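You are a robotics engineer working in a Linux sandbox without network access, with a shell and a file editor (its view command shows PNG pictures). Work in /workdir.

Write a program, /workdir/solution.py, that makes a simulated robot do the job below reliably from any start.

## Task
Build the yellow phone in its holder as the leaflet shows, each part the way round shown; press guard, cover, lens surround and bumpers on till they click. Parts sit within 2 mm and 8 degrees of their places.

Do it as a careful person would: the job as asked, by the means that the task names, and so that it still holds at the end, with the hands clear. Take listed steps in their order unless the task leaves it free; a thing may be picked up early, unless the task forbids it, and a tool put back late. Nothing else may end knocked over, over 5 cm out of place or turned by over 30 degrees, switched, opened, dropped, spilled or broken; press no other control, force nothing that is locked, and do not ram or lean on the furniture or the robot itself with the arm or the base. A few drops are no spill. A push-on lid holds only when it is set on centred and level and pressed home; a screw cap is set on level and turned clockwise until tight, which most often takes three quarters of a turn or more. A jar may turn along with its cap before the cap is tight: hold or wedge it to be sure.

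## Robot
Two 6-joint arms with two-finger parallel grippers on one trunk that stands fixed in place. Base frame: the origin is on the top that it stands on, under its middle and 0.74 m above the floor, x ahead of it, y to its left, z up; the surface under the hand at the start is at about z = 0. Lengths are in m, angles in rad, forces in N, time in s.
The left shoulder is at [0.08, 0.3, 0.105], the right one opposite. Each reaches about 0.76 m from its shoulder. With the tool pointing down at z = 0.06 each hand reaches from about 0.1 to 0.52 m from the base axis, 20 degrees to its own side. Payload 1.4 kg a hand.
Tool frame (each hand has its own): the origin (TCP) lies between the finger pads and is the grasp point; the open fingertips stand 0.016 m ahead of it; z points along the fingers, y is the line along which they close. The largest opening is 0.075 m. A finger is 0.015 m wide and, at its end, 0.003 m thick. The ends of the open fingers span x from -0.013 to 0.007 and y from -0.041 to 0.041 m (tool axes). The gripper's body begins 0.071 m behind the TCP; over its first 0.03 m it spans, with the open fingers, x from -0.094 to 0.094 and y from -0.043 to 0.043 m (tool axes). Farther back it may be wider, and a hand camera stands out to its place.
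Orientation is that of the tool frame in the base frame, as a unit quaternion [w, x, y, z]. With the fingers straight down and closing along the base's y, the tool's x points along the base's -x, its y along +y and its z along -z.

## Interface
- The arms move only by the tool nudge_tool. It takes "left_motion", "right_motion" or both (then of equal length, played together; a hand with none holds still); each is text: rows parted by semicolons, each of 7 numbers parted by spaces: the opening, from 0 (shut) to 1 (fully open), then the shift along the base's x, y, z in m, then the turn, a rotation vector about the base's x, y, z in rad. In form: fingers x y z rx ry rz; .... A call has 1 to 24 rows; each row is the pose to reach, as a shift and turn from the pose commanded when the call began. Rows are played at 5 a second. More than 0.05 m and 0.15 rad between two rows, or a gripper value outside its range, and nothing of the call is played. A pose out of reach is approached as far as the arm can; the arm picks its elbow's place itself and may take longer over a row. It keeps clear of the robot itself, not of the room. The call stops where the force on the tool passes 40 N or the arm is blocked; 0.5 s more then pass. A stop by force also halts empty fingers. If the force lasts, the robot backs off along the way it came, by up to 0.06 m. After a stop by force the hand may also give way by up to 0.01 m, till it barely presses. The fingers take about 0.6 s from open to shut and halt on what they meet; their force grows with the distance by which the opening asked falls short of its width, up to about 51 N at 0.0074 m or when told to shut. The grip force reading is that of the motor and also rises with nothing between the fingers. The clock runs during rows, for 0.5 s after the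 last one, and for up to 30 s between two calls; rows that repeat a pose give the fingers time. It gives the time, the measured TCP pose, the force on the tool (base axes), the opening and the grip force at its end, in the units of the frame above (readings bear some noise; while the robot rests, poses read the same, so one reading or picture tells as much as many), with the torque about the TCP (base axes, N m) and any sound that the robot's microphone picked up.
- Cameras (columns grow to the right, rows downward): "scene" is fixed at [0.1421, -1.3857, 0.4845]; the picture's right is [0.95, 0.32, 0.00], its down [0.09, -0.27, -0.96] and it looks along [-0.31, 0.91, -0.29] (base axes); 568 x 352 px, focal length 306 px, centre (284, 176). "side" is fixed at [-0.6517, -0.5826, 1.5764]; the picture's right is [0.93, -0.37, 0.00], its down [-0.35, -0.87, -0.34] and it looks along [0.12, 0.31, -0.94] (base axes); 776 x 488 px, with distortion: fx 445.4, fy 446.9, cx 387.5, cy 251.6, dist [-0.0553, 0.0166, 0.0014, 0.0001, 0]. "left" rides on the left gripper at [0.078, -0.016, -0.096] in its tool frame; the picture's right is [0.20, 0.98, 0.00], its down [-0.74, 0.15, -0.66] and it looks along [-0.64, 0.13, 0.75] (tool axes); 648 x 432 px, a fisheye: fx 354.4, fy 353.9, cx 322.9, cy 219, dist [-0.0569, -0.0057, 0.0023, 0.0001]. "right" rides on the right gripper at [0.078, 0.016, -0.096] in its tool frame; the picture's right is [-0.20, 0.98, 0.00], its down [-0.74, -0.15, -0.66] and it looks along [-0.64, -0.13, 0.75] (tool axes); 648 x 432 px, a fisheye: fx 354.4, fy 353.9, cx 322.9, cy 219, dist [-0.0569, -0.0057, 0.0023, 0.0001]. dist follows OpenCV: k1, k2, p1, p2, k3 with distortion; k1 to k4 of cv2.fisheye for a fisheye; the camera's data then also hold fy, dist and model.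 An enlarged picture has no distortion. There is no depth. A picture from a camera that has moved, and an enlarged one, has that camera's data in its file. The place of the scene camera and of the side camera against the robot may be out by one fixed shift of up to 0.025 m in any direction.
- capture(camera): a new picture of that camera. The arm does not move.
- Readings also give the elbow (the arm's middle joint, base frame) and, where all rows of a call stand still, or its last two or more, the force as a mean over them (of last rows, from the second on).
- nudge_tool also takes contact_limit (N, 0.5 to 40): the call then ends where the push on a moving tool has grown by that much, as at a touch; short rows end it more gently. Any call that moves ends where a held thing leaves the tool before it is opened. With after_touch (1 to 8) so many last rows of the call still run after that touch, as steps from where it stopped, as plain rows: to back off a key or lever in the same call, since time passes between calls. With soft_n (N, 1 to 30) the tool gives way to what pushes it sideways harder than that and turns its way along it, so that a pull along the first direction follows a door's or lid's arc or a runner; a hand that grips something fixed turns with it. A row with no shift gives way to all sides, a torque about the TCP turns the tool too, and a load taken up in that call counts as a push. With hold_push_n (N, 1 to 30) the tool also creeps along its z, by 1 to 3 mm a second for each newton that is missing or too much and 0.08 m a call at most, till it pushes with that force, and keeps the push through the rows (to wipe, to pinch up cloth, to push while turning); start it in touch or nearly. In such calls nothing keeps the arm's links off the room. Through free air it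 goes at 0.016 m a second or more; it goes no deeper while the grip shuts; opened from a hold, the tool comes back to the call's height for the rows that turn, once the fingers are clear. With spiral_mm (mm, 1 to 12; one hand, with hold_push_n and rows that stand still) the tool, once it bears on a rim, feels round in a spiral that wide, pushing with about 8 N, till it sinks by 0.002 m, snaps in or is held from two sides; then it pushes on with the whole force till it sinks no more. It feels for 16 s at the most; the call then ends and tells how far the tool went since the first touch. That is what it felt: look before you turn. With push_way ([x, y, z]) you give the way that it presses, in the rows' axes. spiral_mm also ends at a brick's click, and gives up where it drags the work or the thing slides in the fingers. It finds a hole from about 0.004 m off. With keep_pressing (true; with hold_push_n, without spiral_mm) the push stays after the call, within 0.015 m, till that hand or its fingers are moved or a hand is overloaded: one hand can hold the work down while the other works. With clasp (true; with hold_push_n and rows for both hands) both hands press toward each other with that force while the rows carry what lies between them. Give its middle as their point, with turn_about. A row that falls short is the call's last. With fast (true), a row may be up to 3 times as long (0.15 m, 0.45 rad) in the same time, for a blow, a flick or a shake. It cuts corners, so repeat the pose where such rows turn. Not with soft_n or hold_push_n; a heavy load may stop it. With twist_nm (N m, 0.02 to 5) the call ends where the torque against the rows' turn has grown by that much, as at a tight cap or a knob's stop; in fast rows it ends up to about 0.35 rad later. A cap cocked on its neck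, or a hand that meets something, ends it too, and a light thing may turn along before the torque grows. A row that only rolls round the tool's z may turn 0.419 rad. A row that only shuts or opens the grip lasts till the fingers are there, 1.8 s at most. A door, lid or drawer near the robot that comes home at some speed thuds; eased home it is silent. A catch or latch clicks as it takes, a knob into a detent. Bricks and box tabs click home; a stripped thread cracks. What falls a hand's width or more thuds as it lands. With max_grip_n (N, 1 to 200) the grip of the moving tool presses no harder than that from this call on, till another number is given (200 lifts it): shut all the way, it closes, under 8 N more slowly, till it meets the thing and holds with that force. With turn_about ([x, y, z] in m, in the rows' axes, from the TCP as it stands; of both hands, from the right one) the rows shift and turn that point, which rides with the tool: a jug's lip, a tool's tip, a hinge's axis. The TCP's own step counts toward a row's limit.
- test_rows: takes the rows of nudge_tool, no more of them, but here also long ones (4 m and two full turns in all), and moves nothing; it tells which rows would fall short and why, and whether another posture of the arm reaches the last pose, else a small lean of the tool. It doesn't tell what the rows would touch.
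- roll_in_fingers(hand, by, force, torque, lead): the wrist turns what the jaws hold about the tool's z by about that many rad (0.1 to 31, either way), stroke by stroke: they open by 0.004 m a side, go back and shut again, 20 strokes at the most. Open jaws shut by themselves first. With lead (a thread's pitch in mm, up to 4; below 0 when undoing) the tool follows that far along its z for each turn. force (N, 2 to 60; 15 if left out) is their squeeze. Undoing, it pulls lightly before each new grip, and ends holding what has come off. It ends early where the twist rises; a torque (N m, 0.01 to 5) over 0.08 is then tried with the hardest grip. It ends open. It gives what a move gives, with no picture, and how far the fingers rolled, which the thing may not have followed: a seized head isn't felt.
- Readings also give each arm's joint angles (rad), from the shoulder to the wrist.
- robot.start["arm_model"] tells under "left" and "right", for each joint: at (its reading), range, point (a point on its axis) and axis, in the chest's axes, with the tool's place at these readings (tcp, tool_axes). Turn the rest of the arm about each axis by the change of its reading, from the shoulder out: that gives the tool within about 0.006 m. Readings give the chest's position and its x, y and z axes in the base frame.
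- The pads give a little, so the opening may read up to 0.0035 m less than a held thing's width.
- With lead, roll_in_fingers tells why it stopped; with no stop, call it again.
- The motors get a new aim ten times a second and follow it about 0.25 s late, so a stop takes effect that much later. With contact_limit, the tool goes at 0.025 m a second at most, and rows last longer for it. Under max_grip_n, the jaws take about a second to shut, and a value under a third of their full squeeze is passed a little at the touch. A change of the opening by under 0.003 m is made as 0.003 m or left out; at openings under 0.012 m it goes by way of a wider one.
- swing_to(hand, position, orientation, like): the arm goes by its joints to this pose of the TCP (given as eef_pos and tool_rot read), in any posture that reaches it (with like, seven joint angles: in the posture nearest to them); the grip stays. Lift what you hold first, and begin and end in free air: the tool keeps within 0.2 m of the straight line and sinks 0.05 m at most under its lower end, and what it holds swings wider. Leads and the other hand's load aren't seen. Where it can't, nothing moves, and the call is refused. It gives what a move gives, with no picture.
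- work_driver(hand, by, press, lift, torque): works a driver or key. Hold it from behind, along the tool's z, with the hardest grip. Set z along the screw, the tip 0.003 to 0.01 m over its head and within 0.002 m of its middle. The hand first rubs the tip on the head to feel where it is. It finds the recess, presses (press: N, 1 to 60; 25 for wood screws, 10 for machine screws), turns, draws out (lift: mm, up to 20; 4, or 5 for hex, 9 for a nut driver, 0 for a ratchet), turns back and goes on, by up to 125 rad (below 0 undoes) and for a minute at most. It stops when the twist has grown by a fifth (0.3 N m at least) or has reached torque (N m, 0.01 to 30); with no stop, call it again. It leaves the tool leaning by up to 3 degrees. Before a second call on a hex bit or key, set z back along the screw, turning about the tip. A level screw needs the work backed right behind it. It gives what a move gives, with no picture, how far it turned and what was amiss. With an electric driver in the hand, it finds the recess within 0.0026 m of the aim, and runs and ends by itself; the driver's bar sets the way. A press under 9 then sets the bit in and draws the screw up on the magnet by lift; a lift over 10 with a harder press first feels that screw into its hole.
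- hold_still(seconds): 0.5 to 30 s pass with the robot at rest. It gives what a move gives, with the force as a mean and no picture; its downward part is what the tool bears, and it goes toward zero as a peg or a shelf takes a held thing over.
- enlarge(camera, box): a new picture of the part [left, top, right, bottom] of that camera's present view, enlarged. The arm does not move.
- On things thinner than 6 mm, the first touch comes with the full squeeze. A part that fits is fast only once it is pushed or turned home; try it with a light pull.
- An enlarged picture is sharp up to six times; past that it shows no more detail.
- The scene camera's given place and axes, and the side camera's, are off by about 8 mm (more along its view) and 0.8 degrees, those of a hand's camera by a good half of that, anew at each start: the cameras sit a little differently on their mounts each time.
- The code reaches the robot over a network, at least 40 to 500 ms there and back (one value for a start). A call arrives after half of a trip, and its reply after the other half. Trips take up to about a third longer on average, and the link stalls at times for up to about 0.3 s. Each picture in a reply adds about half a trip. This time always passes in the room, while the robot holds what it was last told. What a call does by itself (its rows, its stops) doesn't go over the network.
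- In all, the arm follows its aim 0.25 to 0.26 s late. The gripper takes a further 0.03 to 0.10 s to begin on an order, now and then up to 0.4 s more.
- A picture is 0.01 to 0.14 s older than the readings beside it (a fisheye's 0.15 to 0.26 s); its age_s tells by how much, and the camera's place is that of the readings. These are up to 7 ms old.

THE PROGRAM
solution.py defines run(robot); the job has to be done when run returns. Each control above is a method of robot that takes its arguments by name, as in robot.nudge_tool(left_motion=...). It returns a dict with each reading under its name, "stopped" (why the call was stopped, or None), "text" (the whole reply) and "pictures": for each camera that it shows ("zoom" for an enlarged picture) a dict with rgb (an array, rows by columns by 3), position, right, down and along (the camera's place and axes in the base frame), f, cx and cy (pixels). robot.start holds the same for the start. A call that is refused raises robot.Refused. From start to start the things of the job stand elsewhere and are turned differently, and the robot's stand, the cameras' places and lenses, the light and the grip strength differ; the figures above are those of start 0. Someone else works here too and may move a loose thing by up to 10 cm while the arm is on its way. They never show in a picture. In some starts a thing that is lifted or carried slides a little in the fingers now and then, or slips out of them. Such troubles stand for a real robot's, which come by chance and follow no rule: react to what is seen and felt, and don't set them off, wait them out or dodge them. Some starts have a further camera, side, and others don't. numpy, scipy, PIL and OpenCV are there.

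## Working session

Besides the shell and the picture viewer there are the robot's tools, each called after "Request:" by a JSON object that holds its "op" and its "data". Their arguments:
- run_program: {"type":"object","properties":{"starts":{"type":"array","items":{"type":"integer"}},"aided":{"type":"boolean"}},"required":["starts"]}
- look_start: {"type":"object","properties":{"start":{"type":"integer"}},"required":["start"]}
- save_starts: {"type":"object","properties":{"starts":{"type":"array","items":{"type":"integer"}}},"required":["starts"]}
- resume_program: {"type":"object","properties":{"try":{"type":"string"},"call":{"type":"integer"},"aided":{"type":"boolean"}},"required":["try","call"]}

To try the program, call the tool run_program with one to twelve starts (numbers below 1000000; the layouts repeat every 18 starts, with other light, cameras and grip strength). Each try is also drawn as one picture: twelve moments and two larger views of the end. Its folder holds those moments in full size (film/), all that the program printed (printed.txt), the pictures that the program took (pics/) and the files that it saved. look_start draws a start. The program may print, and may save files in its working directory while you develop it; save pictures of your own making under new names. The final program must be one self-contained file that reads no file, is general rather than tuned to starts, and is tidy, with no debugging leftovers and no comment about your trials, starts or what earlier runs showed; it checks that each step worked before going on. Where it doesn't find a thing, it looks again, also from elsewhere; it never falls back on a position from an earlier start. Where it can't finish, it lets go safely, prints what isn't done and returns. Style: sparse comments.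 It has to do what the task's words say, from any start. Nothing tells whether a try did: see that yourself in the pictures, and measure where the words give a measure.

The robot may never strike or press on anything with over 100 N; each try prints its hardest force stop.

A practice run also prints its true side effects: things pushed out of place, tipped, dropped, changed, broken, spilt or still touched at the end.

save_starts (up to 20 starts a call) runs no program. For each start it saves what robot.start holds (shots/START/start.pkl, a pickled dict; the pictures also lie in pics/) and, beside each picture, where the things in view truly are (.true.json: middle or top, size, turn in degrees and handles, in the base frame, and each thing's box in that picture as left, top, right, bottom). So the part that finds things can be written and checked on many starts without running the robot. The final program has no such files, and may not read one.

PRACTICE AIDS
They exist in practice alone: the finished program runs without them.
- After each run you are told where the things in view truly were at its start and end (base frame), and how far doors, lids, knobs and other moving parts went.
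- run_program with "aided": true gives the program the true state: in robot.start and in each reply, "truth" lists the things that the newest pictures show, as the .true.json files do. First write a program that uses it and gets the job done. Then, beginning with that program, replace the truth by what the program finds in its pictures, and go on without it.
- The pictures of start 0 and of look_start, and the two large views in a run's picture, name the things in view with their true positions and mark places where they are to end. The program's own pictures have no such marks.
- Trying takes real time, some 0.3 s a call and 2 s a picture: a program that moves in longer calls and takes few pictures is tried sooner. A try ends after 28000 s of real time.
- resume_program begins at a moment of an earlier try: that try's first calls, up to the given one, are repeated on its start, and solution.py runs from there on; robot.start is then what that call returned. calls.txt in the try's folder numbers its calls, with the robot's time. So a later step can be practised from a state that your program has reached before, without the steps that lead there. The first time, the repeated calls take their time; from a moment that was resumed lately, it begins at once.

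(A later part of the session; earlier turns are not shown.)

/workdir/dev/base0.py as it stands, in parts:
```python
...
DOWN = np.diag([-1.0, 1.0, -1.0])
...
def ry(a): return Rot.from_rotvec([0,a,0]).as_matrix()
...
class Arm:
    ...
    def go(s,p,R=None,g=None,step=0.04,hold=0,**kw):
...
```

View /workdir/pics/a.png

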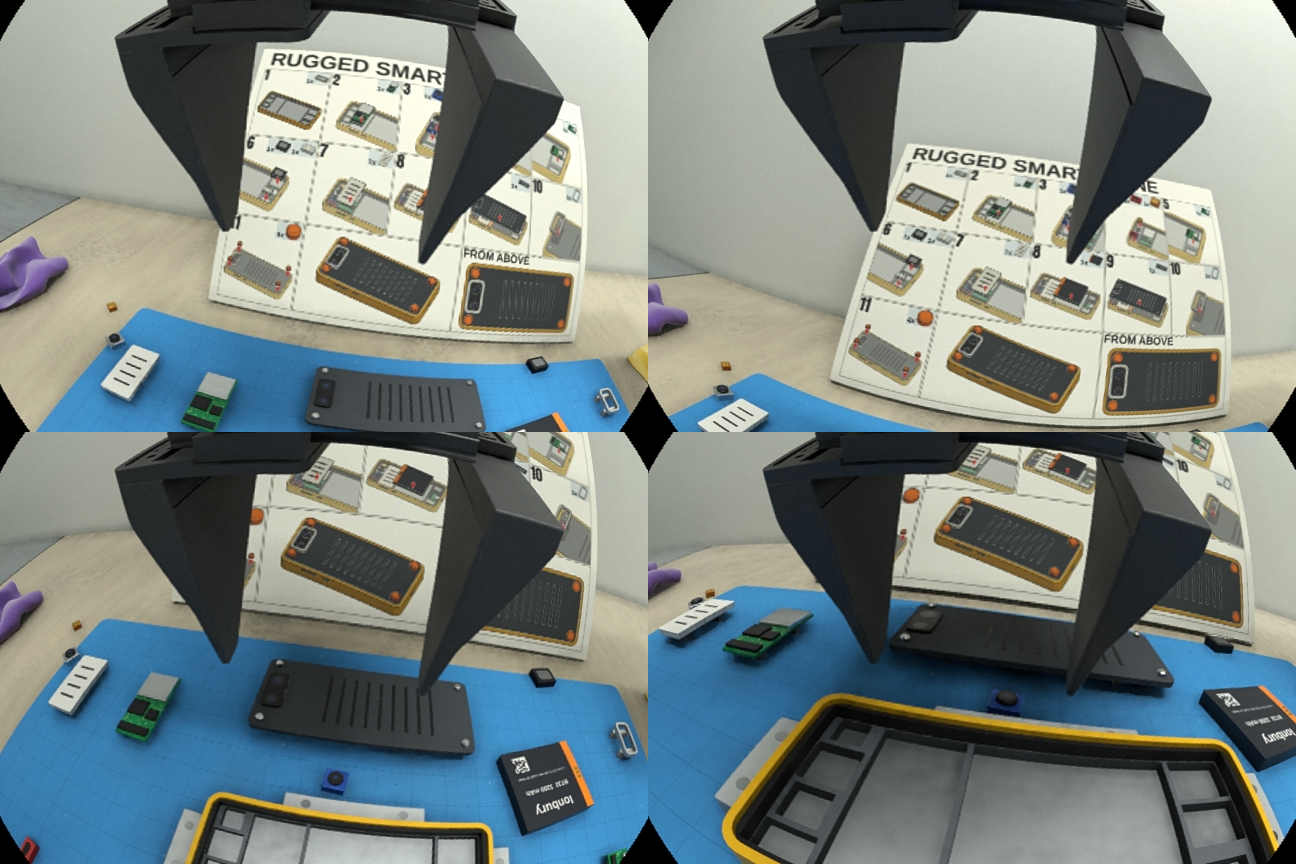

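```bash
cd /workdir && cat >> dev/base0.py <<'EOF'

class Kin:
    def __init__(s, start, side):
        m=start['arm_model'][side]
        s.idx=[i for i,a in enumerate(m['axis']) if np.linalg.norm(a)>0.5]
        s.at=np.array(m['at'])[s.idx]; s.lim=np.array(m['range'])[s.idx]
        s.pt=np.array(m['point'])[s.idx]; ax=np.array(m['axis'])[s.idx]; s.ax=ax/np.linalg.norm(ax,axis=1)[:,None]
        s.tcp=np.array(m['tcp']); s.R0=Rot.from_matrix(np.array(m['tool_axes']).T).as_matrix()
        s.chest=np.array(start['chest position'])
    def fk(s,q,jac=False):
        R=np.eye(3); t=np.zeros(3); A=[];P=[]
        for a,p,d in zip(s.ax,s.pt,q-s.at):
            A.append(R@a); P.append(R@p+t)
            Rj=Rot.from_rotvec(a*d).as_matrix(); t=t+R@(p-Rj@p); R=R@Rj
        x=R@s.tcp+t
        if jac:
            A=np.array(A);P=np.array(P)
            return x+s.chest,R@s.R0,np.vstack([np.cross(A,x-P).T,A.T])
        return x+s.chest,R@s.R0
    def ik(s,p,R,q=None):
        q=s.at.copy() if q is None else q.copy()
        for i in range(60):
            x,Rx,J=s.fk(q,True)
            e=np.r_[p-x,Rot.from_matrix(R@Rx.T).as_rotvec()]
            if np.abs(e).max()<1e-5: break
            dq=np.linalg.solve(J.T@J+1e-6*np.eye(6),J.T@e)
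            q=q+dq*min(1,0.4/np.abs(dq).max())
        margin=min((q-s.lim[:,0]).min(),(s.lim[:,1]-q).min())
        return q,(margin if np.abs(e).max()<1e-4 else -9)
EOF
cat > /tmp/k.py <<'EOF'
exec(open('/workdir/dev/base0.py').read())
st=pickle.load(open('/workdir/shots/0/start.pkl','rb'))
K=Kin(st,'left')
print(K.fk(np.array([0.028,0.367,1.257,1.527,1.567,0.024])))
for tilt in (0,0.2,0.4,-0.2,-0.4):
  print('tilt',tilt,'(+ = tool pointing back toward the robot); rows z, cols radial dist')
  rs=np.arange(0.1,0.7,0.05); print('     ',rs)
  for z in (0.0,0.03,0.06,0.09,0.12,0.15,0.18,0.22):
    print('%.2f'%z,np.array([K.ik(np.array([0.06+r,0.3,z]),ry(tilt)@DOWN)[1] for r in rs]).round(2))
EOF
python3 /tmp/k.py
```

```text
(array([0.3761, 0.2895, 0.1588]), array([[-0.9999,  0.0039, -0.0096],
       [ 0.004 ,  1.    , -0.0034],
       [ 0.0096, -0.0035, -0.9999]]))
tilt 0 (+ = tool pointing back toward the robot); rows z, cols radial dist
      [0.1  0.15 0.2  0.25 0.3  0.35 0.4  0.45 0.5  0.55 0.6  0.65]
0.00 [ 0.4   0.55  0.73  0.72  0.66  0.57  0.44  0.24 -9.   -9.   -9.   -9.  ]
0.03 [ 0.49  0.58  0.61  0.6   0.55  0.46  0.34  0.11 -9.   -9.   -9.   -9.  ]
0.06 [ 0.35  0.44  0.48  0.48  0.43  0.36  0.23 -0.06 -9.   -9.   -9.   -9.  ]
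0.09 [ 0.23  0.32  0.36  0.36  0.32  0.24  0.1  -9.   -9.   -9.   -9.   -9.  ]
0.12 [ 0.11  0.19  0.24  0.24  0.2   0.12 -0.04 -9.   -9.   -9.   -9.   -9.  ]
0.15 [ 0.    0.08  0.12  0.12  0.08 -0.01 -0.24 -9.   -9.   -9.   -9.   -9.  ]
0.18 [-0.11 -0.04 -0.   -0.   -0.05 -0.16 -9.   -9.   -9.   -9.   -9.   -9.  ]
0.22 [-0.25 -0.19 -0.16 -0.18 -0.24 -0.5  -9.   -9.   -9.   -9.   -9.   -9.  ]
tilt 0.2 (+ = tool pointing back toward the robot); rows z, cols radial dist
      [0.1  0.15 0.2  0.25 0.3  0.35 0.4  0.45 0.5  0.55 0.6  0.65]
0.00 [ 0.51  0.6   0.58  0.51  0.42  0.3   0.1  -9.   -9.   -9.   -9.   -9.  ]
0.03 [ 0.44  0.47  0.45  0.4   0.32  0.2  -0.01 -9.   -9.   -9.   -9.   -9.  ]
0.06 [ 0.3   0.34  0.33  0.29  0.21  0.09 -0.14 -9.   -9.   -9.   -9.   -9.  ]
0.09 [ 0.17  0.21  0.21  0.17  0.1  -0.03 -0.39 -9.   -9.   -9.   -9.   -9.  ]
0.12 [ 0.04  0.09  0.09  0.06 -0.02 -0.16 -9.   -9.   -9.   -9.   -9.   -9.  ]
0.15 [-0.07 -0.03 -0.03 -0.06 -0.14 -0.32 -9.   -9.   -9.   -9.   -9.   -9.  ]
0.18 [-0.19 -0.15 -0.15 -0.19 -0.28 -9.   -9.   -9.   -9.   -9.   -9.   -9.  ]
0.22 [-0.34 -0.31 -0.31 -0.37 -0.52 -9.   -9.   -9.   -9.   -9.   -9.   -9.  ]
tilt 0.4 (+ = tool pointing back toward the robot); rows z, cols radial dist
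      [0.1  0.15 0.2  0.25 0.3  0.35 0.4  0.45 0.5  0.55 0.6  0.65]
0.00 [ 0.51  0.48  0.41  0.31  0.19  0.01 -9.   -9.   -9.   -9.   -9.   -9.  ]
0.03 [ 0.37  0.35  0.3   0.21  0.09 -0.09 -9.   -9.   -9.   -9.   -9.   -9.  ]
0.06 [ 0.23  0.23  0.18  0.11 -0.01 -0.2  -9.   -9.   -9.   -9.   -9.   -9.  ]
0.09 [ 0.1   0.1   0.07 -0.   -0.12 -0.33 -9.   -9.   -9.   -9.   -9.   -9.  ]
0.12 [-0.02 -0.02 -0.05 -0.12 -0.24 -0.52 -9.   -9.   -9.   -9.   -9.   -9.  ]
0.15 [-0.15 -0.14 -0.16 -0.23 -0.37 -9.   -9.   -9.   -9.   -9.   -9.   -9.  ]
0.18 [-0.26 -0.25 -0.28 -0.36 -0.52 -9.   -9.   -9.   -9.   -9.   -9.   -9.  ]
0.22 [-0.42 -0.42 -0.45 -0.55 -9.   -9.   -9.   -9.   -9.   -9.   -9.   -9.  ]
tilt -0.2 (+ = tool pointing back toward the robot); rows z, cols radial dist
      [0.1  0.15 0.2  0.25 0.3  0.35 0.4  0.45 0.5  0.55 0.6  0.65]
0.00 [ 0.29  0.41  0.57  0.75  0.9   0.84  0.75  0.63  0.41 -9.   -9.   -9.  ]
0.03 [ 0.4   0.51  0.65  0.79  0.78  0.73  0.65  0.52  0.28 -9.   -9.   -9.  ]
0.06 [ 0.39  0.54  0.63  0.66  0.66  0.62  0.54  0.41  0.07 -9.   -9.   -9.  ]
0.09 [ 0.28  0.42  0.5   0.54  0.54  0.5   0.42  0.28 -9.   -9.   -9.   -9.  ]
0.12 [ 0.18  0.3   0.38  0.42  0.42  0.38  0.3   0.13 -9.   -9.   -9.   -9.  ]
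0.15 [ 0.08  0.19  0.26  0.3   0.3   0.26  0.17 -0.1  -9.   -9.   -9.   -9.  ]
0.18 [-0.02  0.08  0.15  0.18  0.18  0.13  0.01 -9.   -9.   -9.   -9.   -9.  ]
0.22 [-0.15 -0.07 -0.01  0.02  0.   -0.07 -9.   -9.   -9.   -9.   -9.   -9.  ]
tilt -0.4 (+ = tool pointing back toward the robot); rows z, cols radial dist
      [0.1  0.15 0.2  0.25 0.3  0.35 0.4  0.45 0.5  0.55 0.6  0.65]
0.00 [ 0.2   0.28  0.4   0.56  0.74  0.95  1.06  0.97  0.84  0.63 -9.   -9.  ]
0.03 [ 0.32  0.39  0.5   0.64  0.82  1.    0.95  0.87  0.74  0.5  -9.   -9.  ]
0.06 [ 0.41  0.5   0.6   0.74  0.89  0.88  0.84  0.76  0.62  0.3  -9.   -9.  ]
0.09 [ 0.32  0.51  0.64  0.73  0.76  0.76  0.72  0.64  0.5  -9.   -9.   -9.  ]
0.12 [ 0.24  0.4   0.52  0.61  0.64  0.64  0.61  0.52  0.36 -9.   -9.   -9.  ]
0.15 [ 0.15  0.3   0.41  0.49  0.53  0.52  0.48  0.39  0.15 -9.   -9.   -9.  ]
0.18 [ 0.07  0.2   0.3   0.37  0.41  0.4   0.36  0.24 -9.   -9.   -9.   -9.  ]
0.22 [-0.05  0.07  0.16  0.22  0.24  0.23  0.16 -9.   -9.   -9.   -9.   -9.  ]
```

```bash
cd /workdir && cat > dev/e2.py <<'EOF'
def proj(pic,P):
    v=np.array(P)-pic['position']; x,y,z=v@pic['right'],v@pic['down'],v@pic['along']
    r=np.hypot(x,y); th=np.arctan2(r,z); k=pic['dist']
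    td=th*(1+k[0]*th**2+k[1]*th**4+k[2]*th**6+k[3]*th**8)
    return pic['cx']+pic['f']*td*x/r, pic['cy']+pic['fy']*td*y/r
def run(robot):
    L=Arm(robot,'left'); R=Arm(robot,'right')
    L.go([0.40,0.25,0.15],ry(-0.5)@DOWN)
    L.go([0.47,0.03,0.27],ry(-1.0)@DOWN,hold=2)
    pic=robot.capture(camera='left')['pictures']['left']
    for yy in (0.15,0.07,-0.01,-0.09,-0.17):
        for t in (0.74,0.48,0.17):
            u,v=proj(pic,[0.60+0.18*t,yy,0.265*t]); h=48
            print(yy,t,u,v)
            try: robot.enlarge(camera='left',box=[int(u-h),int(v-h),int(u+h),int(v+h)])
            except Exception as e: print(e)
EOF
cat dev/base0.py dev/e2.py > solution.py; cat shots/0/pics/000_scene.true.json | tr '{' '\n' | grep -i leaf; grep -h leaflet truth_all.txt
```

```text
  phone building leaflet   [0.555, 0.034, 0.133] [0.42, 0.193, 0.265] -90.0 0 [0.0, 0.265]
  phone building leaflet   [0.627, 0.023, 0.133] [0.42, 0.193, 0.265] -91.0 0 [0.0, 0.265]
  phone building leaflet   [0.625, 0.09, 0.133] [0.42, 0.193, 0.265] -90.0 0 [0.0, 0.265]
  phone building leaflet   [0.575, -0.06, 0.133] [0.42, 0.193, 0.265] -90.0 0 [0.0, 0.265]
```

Request:
{"op": "run_program", "data": {"starts": [0]}}

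```text
start 0: the program ran to its end; ended at 5 s after 18 calls; force stops 0; side effects: none; picture: runs/004_start0/film.png
truly, at the start (base frame, m): large camera module middle [0.479, 0.233, 0.013], turned 152.0 degrees; blue camera module middle [0.427, 0.002, 0.013], turned 84.0 degrees; selfie camera module middle [0.53, 0.277, 0.003], turned -36.0 degrees; red earpiece middle [0.319, 0.161, 0.012], turned 174.0 degrees; vibration motor middle [0.291, 0.067, 0.012], turned -114.0 degrees; black loudspeaker middle [0.534, -0.156, 0.013], turned -79.0 degrees; green port board middle [0.365, -0.18, 0.018], turned -90.0 degrees; green logic board middle [0.45, 0.125, 0.018], turned -90.0 degrees; orange-banded battery middle [0.432, -0.13, 0.013], turned 103.0 degrees; white board guard middle [0.45, 0.195, 0.018], turned -90.0 degrees; ribbed back cover middle [0.48, -0.01, 0.019], turned -90.0 degrees; silver lens surround middle [0.465, -0.225, 0.018], turned -90.0 degrees; orange corner bumper middle [0.257, -0.075, 0.012], turned 71.0 degrees; orange corner bumper middle [0.245, -0.223, 0.012], turned 120.0 degrees; orange corner bumper middle [0.238, -0.299, 0.003], turned -180.0 degrees; yellow polishing cloth middle [0.458, -0.439, 0.016], its own corners [[0.453, -0.442, 0.001], [0.412, -0.531, 0.002], [0.473, -0.547, 0.009], [0.538, -0.322, 0.003]], 36% lying open
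truly, at the end (base frame, m): large camera module middle [0.479, 0.233, 0.013], turned 152.0 degrees; blue camera module middle [0.427, 0.002, 0.013], turned 84.0 degrees; selfie camera module middle [0.53, 0.277, 0.003], turned -36.0 degrees; black loudspeaker middle [0.534, -0.156, 0.013], turned -79.0 degrees; green port board middle [0.365, -0.18, 0.018], turned -90.0 degrees; green logic board middle [0.45, 0.125, 0.018], turned -90.0 degrees; orange-banded battery middle [0.432, -0.13, 0.013], turned 103.0 degrees; white board guard middle [0.45, 0.195, 0.018], turned -90.0 degrees; ribbed back cover middle [0.48, -0.01, 0.019], turned -90.0 degrees; silver lens surround middle [0.465, -0.225, 0.018], turned -90.0 degrees; orange corner bumper middle [0.257, -0.075, 0.012], turned 71.0 degrees; orange corner bumper middle [0.245, -0.223, 0.012], turned 120.0 degrees; orange corner bumper middle [0.238, -0.299, 0.003], turned -180.0 degrees; yellow polishing cloth middle [0.458, -0.439, 0.016], its own corners [[0.453, -0.442, 0.001], [0.412, -0.531, 0.002], [0.473, -0.547, 0.009], [0.538, -0.322, 0.003]], 36% lying open; yellow phone frame middle [0.37, -0.01, 0.016], turned -90.0 degrees; blue work board middle [0.38, -0.01, 0.009], turned -90.0 degrees
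left t 1.4 cmd [0.4  0.25 0.15] err [0.7 0.  0.4] [-0.1654  0.0473 -0.2788] F [2.6, 0.5, 1.7] op 0.0751 None []
left t 3.9 cmd [0.47 0.03 0.27] err [-1.4  0.4  0.1] [-0.1462  0.1663 -0.2105] F [-1.7, 0.8, -0.6] op 0.0751 None []
0.15 0.74 409.9627693816164 136.4480546172145
0.15 0.48 433.3161284642103 72.85327282996215
0.15 0.17 460.1534850839507 -7.609086208539111
-55 is not a number from 0 to 432
0.07 0.74 343.1497860156138 121.65204069734831
0.07 0.48 361.65484071528346 53.31642418408106
0.07 0.17 385.3221306036055 -32.8902198376266
-80 is not a number from 0 to 432
-0.01 0.74 272.06725130108043 109.10716413544502
-0.01 0.48 284.0621751928153 38.633657155981325
-9 is not a number from 0 to 432
-0.01 0.17 302.86890200208194 -49.85382454270581
-97 is not a number from 0 to 432
-0.09 0.74 203.2060479058414 100.1191812658628
-0.09 0.48 208.74915219103008 30.718523004734806
-17 is not a number from 0 to 432
-0.09 0.17 222.18241992327165 -55.94175574737022
-103 is not a number from 0 to 432
-0.17 0.74 142.08528886259242 94.93508345083454
-0.17 0.48 142.67987891899068 29.213538078372665
-18 is not a number from 0 to 432
-0.17 0.17 151.40458959575284 -52.4510701470785
-100 is not a number from 0 to 432
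```

```bash
cd /workdir/runs/004_start0/pics; ls *.png; python3 -c "
import cv2,numpy as np,glob
a=[cv2.resize(cv2.imread(f)[::-1,::-1],(400,400)) for f in sorted(glob.glob('*left.png'))[1:]+sorted(glob.glob('*zoom.png'))]
while len(a)<8:a.append(a[0]*0)
cv2.imwrite('/workdir/pics/a.png',np.vstack([np.hstack(a[:4]),np.hstack(a[4:8])]))
"
```

```text
000_left.png
000_right.png
000_scene.png
000_side.png
003_left.png
004_zoom.png
005_zoom.png
006_zoom.png
007_zoom.png
008_zoom.png
009_zoom.png
010_zoom.png
```

View /workdir/pics/a.png

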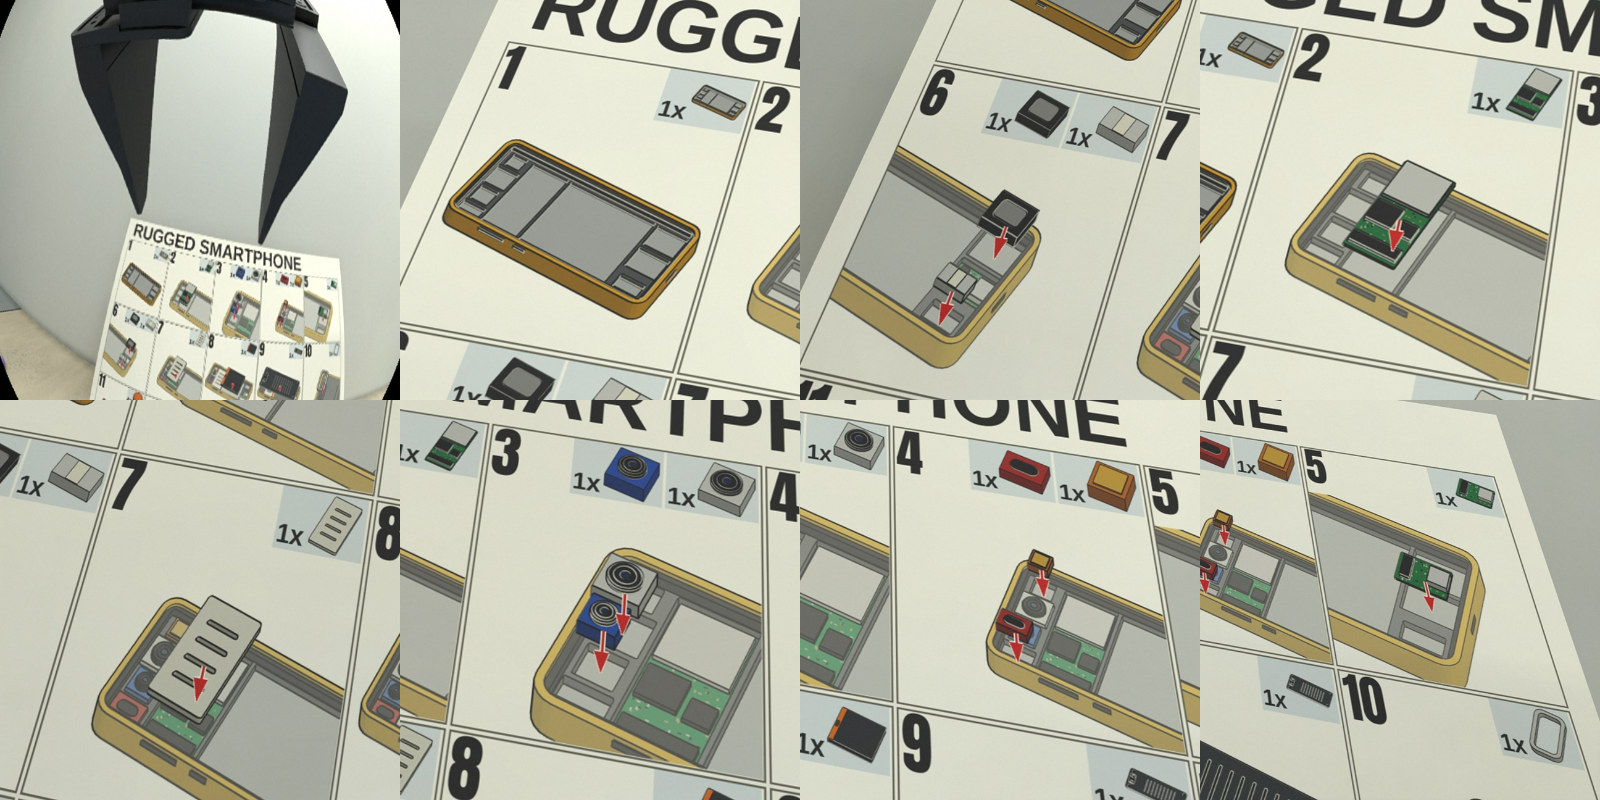

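```bash
cd /workdir && cat >> dev/base0.py <<'EOF'

def proj(pic,P):
    v=np.array(P)-pic['position']; x,y,z=v@pic['right'],v@pic['down'],v@pic['along']
    r=np.hypot(x,y); th=np.arctan2(r,z); k=pic['dist']
    td=th*(1+k[0]*th**2+k[1]*th**4+k[2]*th**6+k[3]*th**8)
    return pic['cx']+pic['f']*td*x/r, pic['cy']+pic['fy']*td*y/r
def zoom(robot,side,u,v,h):
    u=min(max(u,h),648-h); v=min(max(v,h),432-h)
    return robot.enlarge(camera=side,box=[int(u-h),int(v-h),int(u+h),int(v+h)])
EOF
cat > dev/e2.py <<'EOF'
def run(robot):
    L=Arm(robot,'left'); R=Arm(robot,'right')
    L.go([0.40,0.25,0.15],ry(-0.5)@DOWN)
    L.go([0.53,0.07,0.29],ry(-0.85)@DOWN,hold=2)
    pic=robot.capture(camera='left')['pictures']['left']
    for yy,t in ((0.07,0.74),(-0.01,0.74),(0.15,0.48),(0.07,0.48),(-0.01,0.48)):
        u,v=proj(pic,[0.60+0.18*t,yy,0.265*t]); zoom(robot,'left',u,v,50)
    L.go([0.53,-0.0,0.24],ry(-0.85)@DOWN,hold=2)
    pic=robot.capture(camera='left')['pictures']['left']
    for yy,t in ((-0.09,0.74),(-0.17,0.74),(-0.01,0.48),(-0.09,0.48),(-0.17,0.48)):
        u,v=proj(pic,[0.60+0.18*t,yy,0.265*t]); zoom(robot,'left',u,v,50)
    L.go([0.5,0.03,0.15],ry(-0.7)@DOWN,hold=2)
    pic=robot.capture(camera='left')['pictures']['left']
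    for yy,t in ((0.15,0.17),(0.02,0.17),(-0.14,0.17)):
        u,v=proj(pic,[0.60+0.18*t,yy,0.265*t]); zoom(robot,'left',u,v,80)
    L.go([0.39,0.04,0.09],DOWN,hold=2)
    pic=robot.capture(camera='left')['pictures']['left']
    for yy in (0.04,-0.01,-0.06):
        u,v=proj(pic,[0.37,yy,0.015]); zoom(robot,'left',u,v,80)
EOF
cat dev/base0.py dev/e2.py > solution.py; cat > dev/sheet.py <<'EOF'
import cv2,numpy as np,glob,sys
# usage: sheet.py dir cols size idx...
d=sys.argv[1]; cols=int(sys.argv[2]); S=int(sys.argv[3])
fs=sorted(f for f in glob.glob(d+'/pics/*.png') if not f.split('/')[-1].startswith('000_'))
if len(sys.argv)>4:
    want=set()
    for a in sys.argv[4:]:
        if '-' in a: x,y=a.split('-'); want|=set(range(int(x),int(y)+1))
        else: want.add(int(a))
    fs=[f for f in fs if int(f.split('/')[-1].split('_')[0]) in want]
a=[]
for f in fs:
    im=cv2.imread(f)[::-1,::-1]; k=S/max(im.shape[:2]); im=cv2.resize(im,None,fx=k,fy=k,interpolation=cv2.INTER_AREA)
    c=np.zeros((S,S,3),np.uint8); c[:im.shape[0],:im.shape[1]]=im[:S,:S]
    cv2.putText(c,f.split('/')[-1][:-4],(4,14),0,0.5,(0,255,255),1); a.append(c)
while len(a)%cols: a.append(a[0]*0)
cv2.imwrite('/workdir/pics/a.jpg',np.vstack([np.hstack(a[i:i+cols]) for i in range(0,len(a),cols)]),[1,90])
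print(len(fs))
EOF
```

```text
(no output)
```

Request:
{"op": "run_program", "data": {"starts": [0]}}

```text
start 0: the program ran to its end; ended at 11 s after 25 calls; force stops 0; side effects: none; picture: runs/005_start0/film.png
truly, at the start (base frame, m): large camera module middle [0.479, 0.233, 0.013], turned 152.0 degrees; blue camera module middle [0.427, 0.002, 0.013], turned 84.0 degrees; selfie camera module middle [0.53, 0.277, 0.003], turned -36.0 degrees; red earpiece middle [0.319, 0.161, 0.012], turned 174.0 degrees; vibration motor middle [0.291, 0.067, 0.012], turned -114.0 degrees; black loudspeaker middle [0.534, -0.156, 0.013], turned -79.0 degrees; green port board middle [0.365, -0.18, 0.018], turned -90.0 degrees; green logic board middle [0.45, 0.125, 0.018], turned -90.0 degrees; orange-banded battery middle [0.432, -0.13, 0.013], turned 103.0 degrees; white board guard middle [0.45, 0.195, 0.018], turned -90.0 degrees; ribbed back cover middle [0.48, -0.01, 0.019], turned -90.0 degrees; silver lens surround middle [0.465, -0.225, 0.018], turned -90.0 degrees; orange corner bumper middle [0.257, -0.075, 0.012], turned 71.0 degrees; orange corner bumper middle [0.245, -0.223, 0.012], turned 120.0 degrees; orange corner bumper middle [0.238, -0.299, 0.003], turned -180.0 degrees; yellow polishing cloth middle [0.458, -0.439, 0.016], its own corners [[0.453, -0.442, 0.001], [0.412, -0.531, 0.002], [0.473, -0.547, 0.009], [0.538, -0.322, 0.003]], 36% lying open
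truly, at the end (base frame, m): large camera module middle [0.479, 0.233, 0.013], turned 152.0 degrees; blue camera module middle [0.427, 0.002, 0.013], turned 84.0 degrees; selfie camera module middle [0.53, 0.277, 0.003], turned -36.0 degrees; red earpiece middle [0.319, 0.161, 0.012], turned 174.0 degrees; vibration motor middle [0.291, 0.067, 0.012], turned -114.0 degrees; black loudspeaker middle [0.534, -0.156, 0.013], turned -79.0 degrees; green port board middle [0.365, -0.18, 0.018], turned -90.0 degrees; green logic board middle [0.45, 0.125, 0.018], turned -90.0 degrees; orange-banded battery middle [0.432, -0.13, 0.013], turned 103.0 degrees; white board guard middle [0.45, 0.195, 0.018], turned -90.0 degrees; ribbed back cover middle [0.48, -0.01, 0.019], turned -90.0 degrees; silver lens surround middle [0.465, -0.225, 0.018], turned -90.0 degrees; orange corner bumper middle [0.257, -0.075, 0.012], turned 71.0 degrees; orange corner bumper middle [0.245, -0.223, 0.012], turned 120.0 degrees; orange corner bumper middle [0.238, -0.299, 0.003], turned -180.0 degrees; yellow phone frame middle [0.37, -0.01, 0.016], turned -90.0 degrees
left t 1.4 cmd [0.4  0.25 0.15] err [ 0.8 -0.2  0.4] [-0.2505  0.2695  0.0544] F [0.6, 0.4, 0.9] op 0.0751 None []
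left t 3.7 cmd [0.53 0.07 0.29] err [-11.   11.9  -7.2] [-0.3232  0.9045 -0.3979] F [-0.9, 0.6, -0.5] op 0.0751 None []
left t 5.8 cmd [ 0.53 -0.    0.24] err [-14.   13.9  -9.1] [-0.1616  1.1605 -0.1989] F [-0.6, 1.0, -0.7] op 0.0751 None []
left t 7.9 cmd [0.5  0.03 0.15] err [ -9.9  13.  -11.5] [0.4304 1.4621 0.1571] F [0.8, -0.5, 0.4] op 0.0751 None []
left t 10.2 cmd [0.39 0.04 0.09] err [-11.4  13.5  -7.5] [ 0.      1.1459 -0.2292] F [0.7, 0.4, -0.1] op 0.0751 None []
```

```bash
cd /workdir; ls runs/005_start0/pics/*.png | xargs -n1 basename | tr '\n' ' '; python3 dev/sheet.py runs/005_start0 3 520 4 5 6 7 11 12 13 14 15
```

```text
000_left.png 000_right.png 000_scene.png 000_side.png 003_left.png 004_zoom.png 005_zoom.png 006_zoom.png 007_zoom.png 008_zoom.png 011_left.png 012_zoom.png 013_zoom.png 014_zoom.png 015_zoom.png 016_zoom.png 018_left.png 019_zoom.png 020_zoom.png 021_zoom.png 023_left.png 024_zoom.png 025_zoom.png 026_zoom.png 9
```

View /workdir/pics/a.jpg

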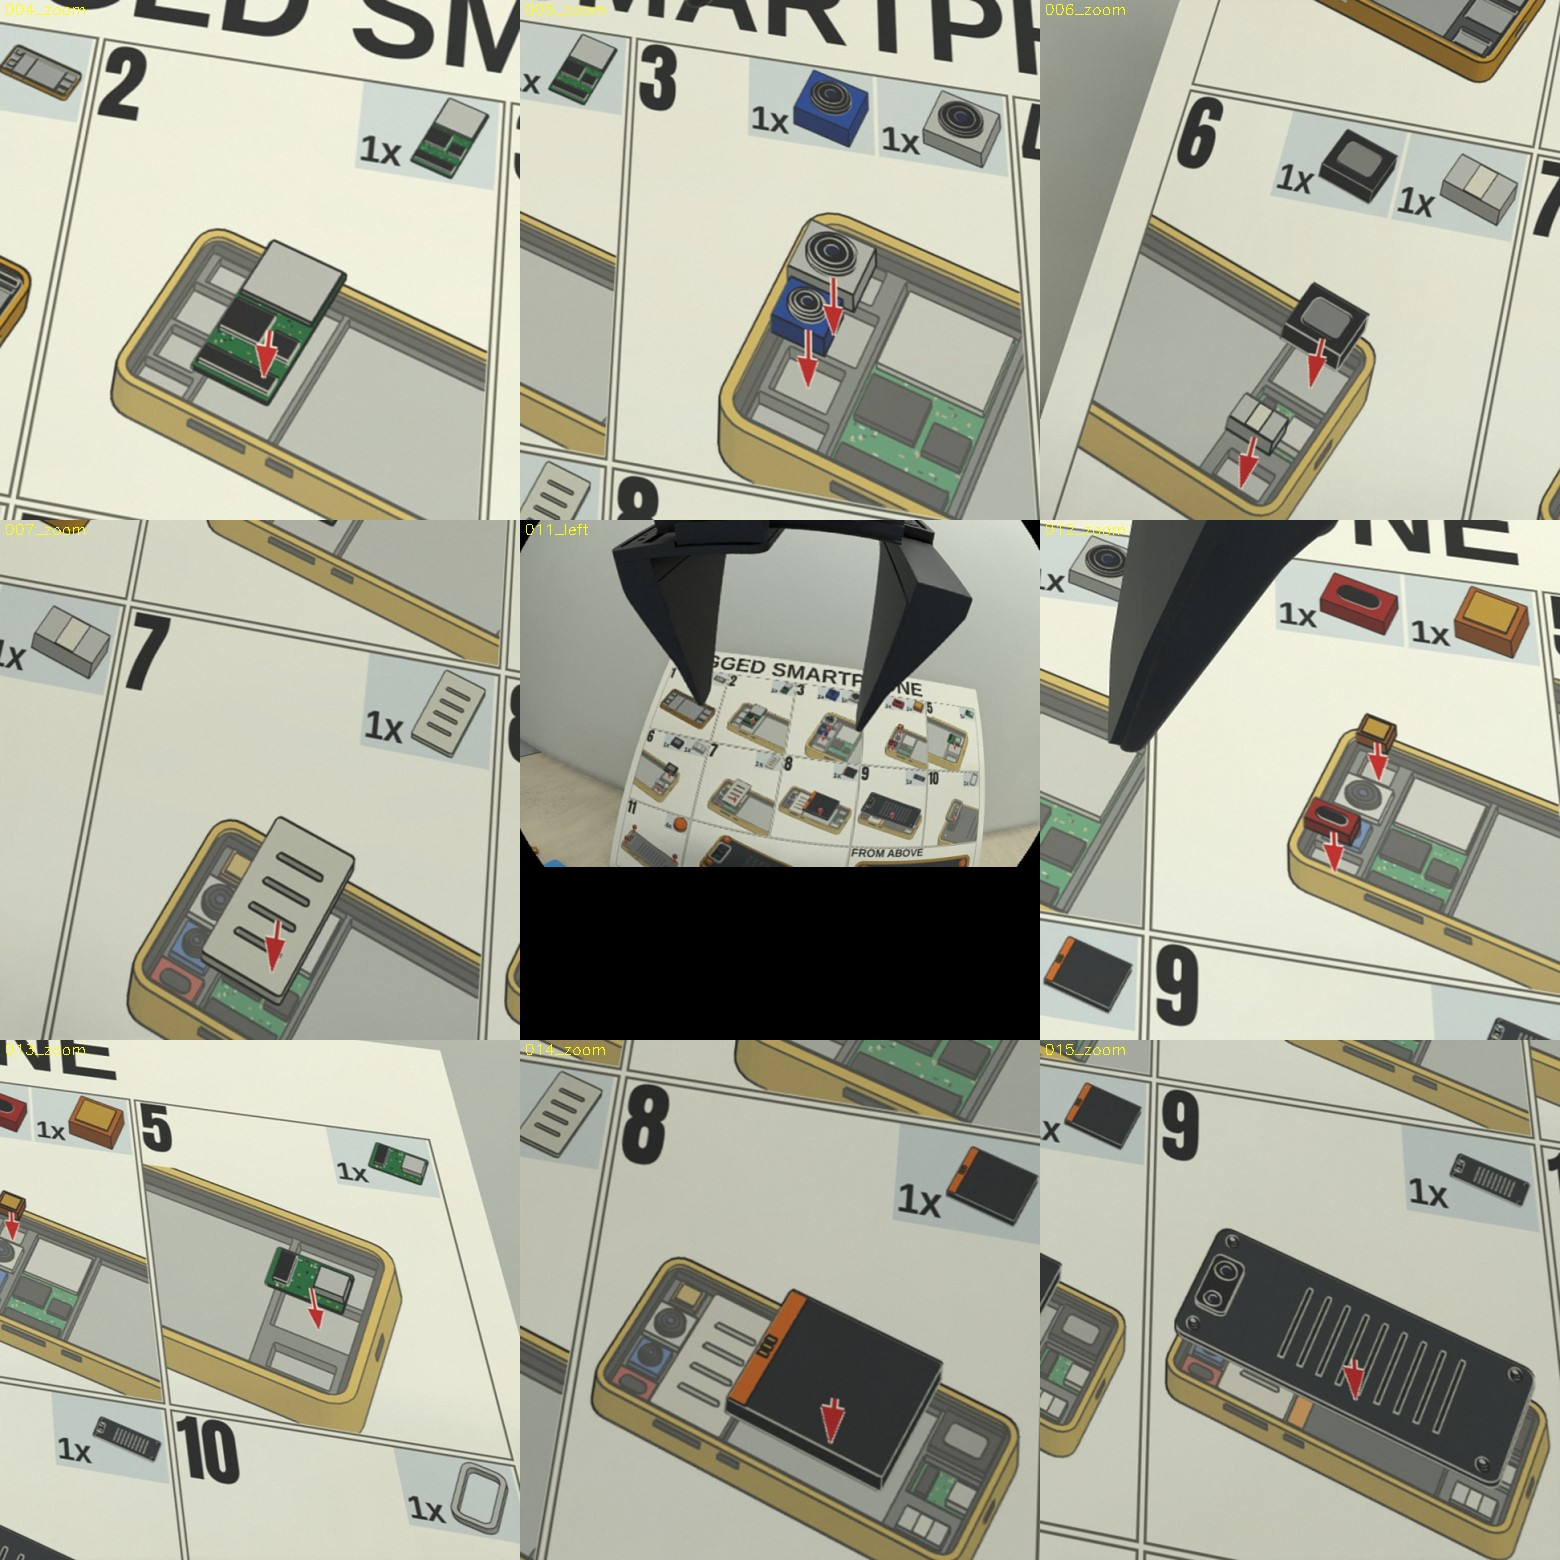

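```bash
cd /workdir; python3 dev/sheet.py runs/005_start0 3 520 16 19 20 21 23 24 25 26
```

```text
8
```

View /workdir/pics/a.jpg

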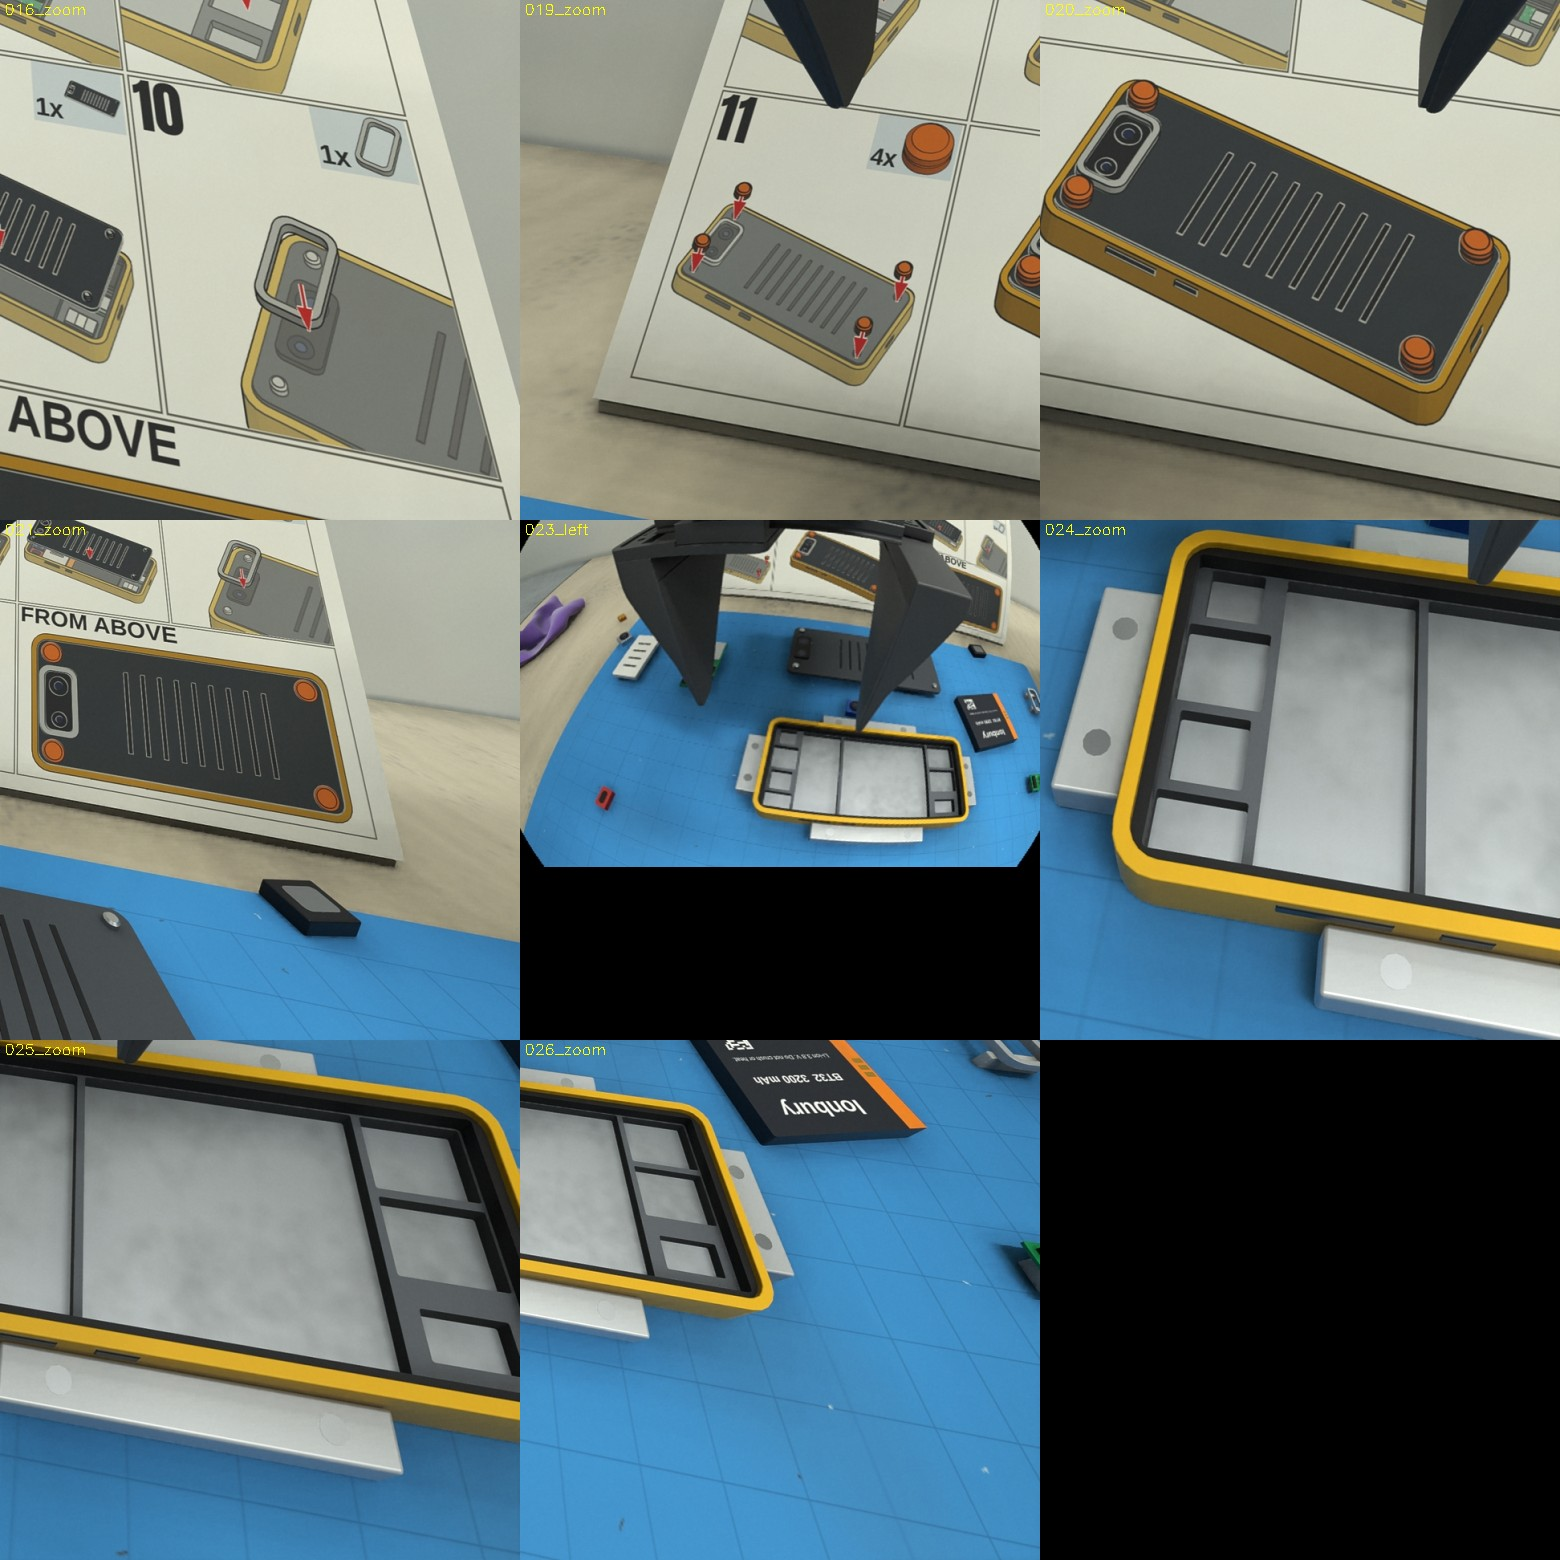

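```bash
cd /workdir
cat > dev/e3.py <<'EOF'
def run(robot):
    L=Arm(robot,'left'); R=Arm(robot,'right')
    t0=time.time()
    L.go([0.36,0.1,0.07],DOWN,hold=1)
    for ax in (0,1,2):
        for d in [0.5]*5+[-0.5]*6+[2,-2,2,-2]:
            p=L.p.copy(); p[ax]+=d/1000; L.go(p)
    for i in range(3):
        r=robot.hold_still(seconds=1.0); print(r['left_eef_pos'],r['left_ft_force'],r['left_joint angles'])
    print(time.time()-t0)
EOF
cat dev/base0.py dev/e3.py > solution.py
```

```text
(no output)
```

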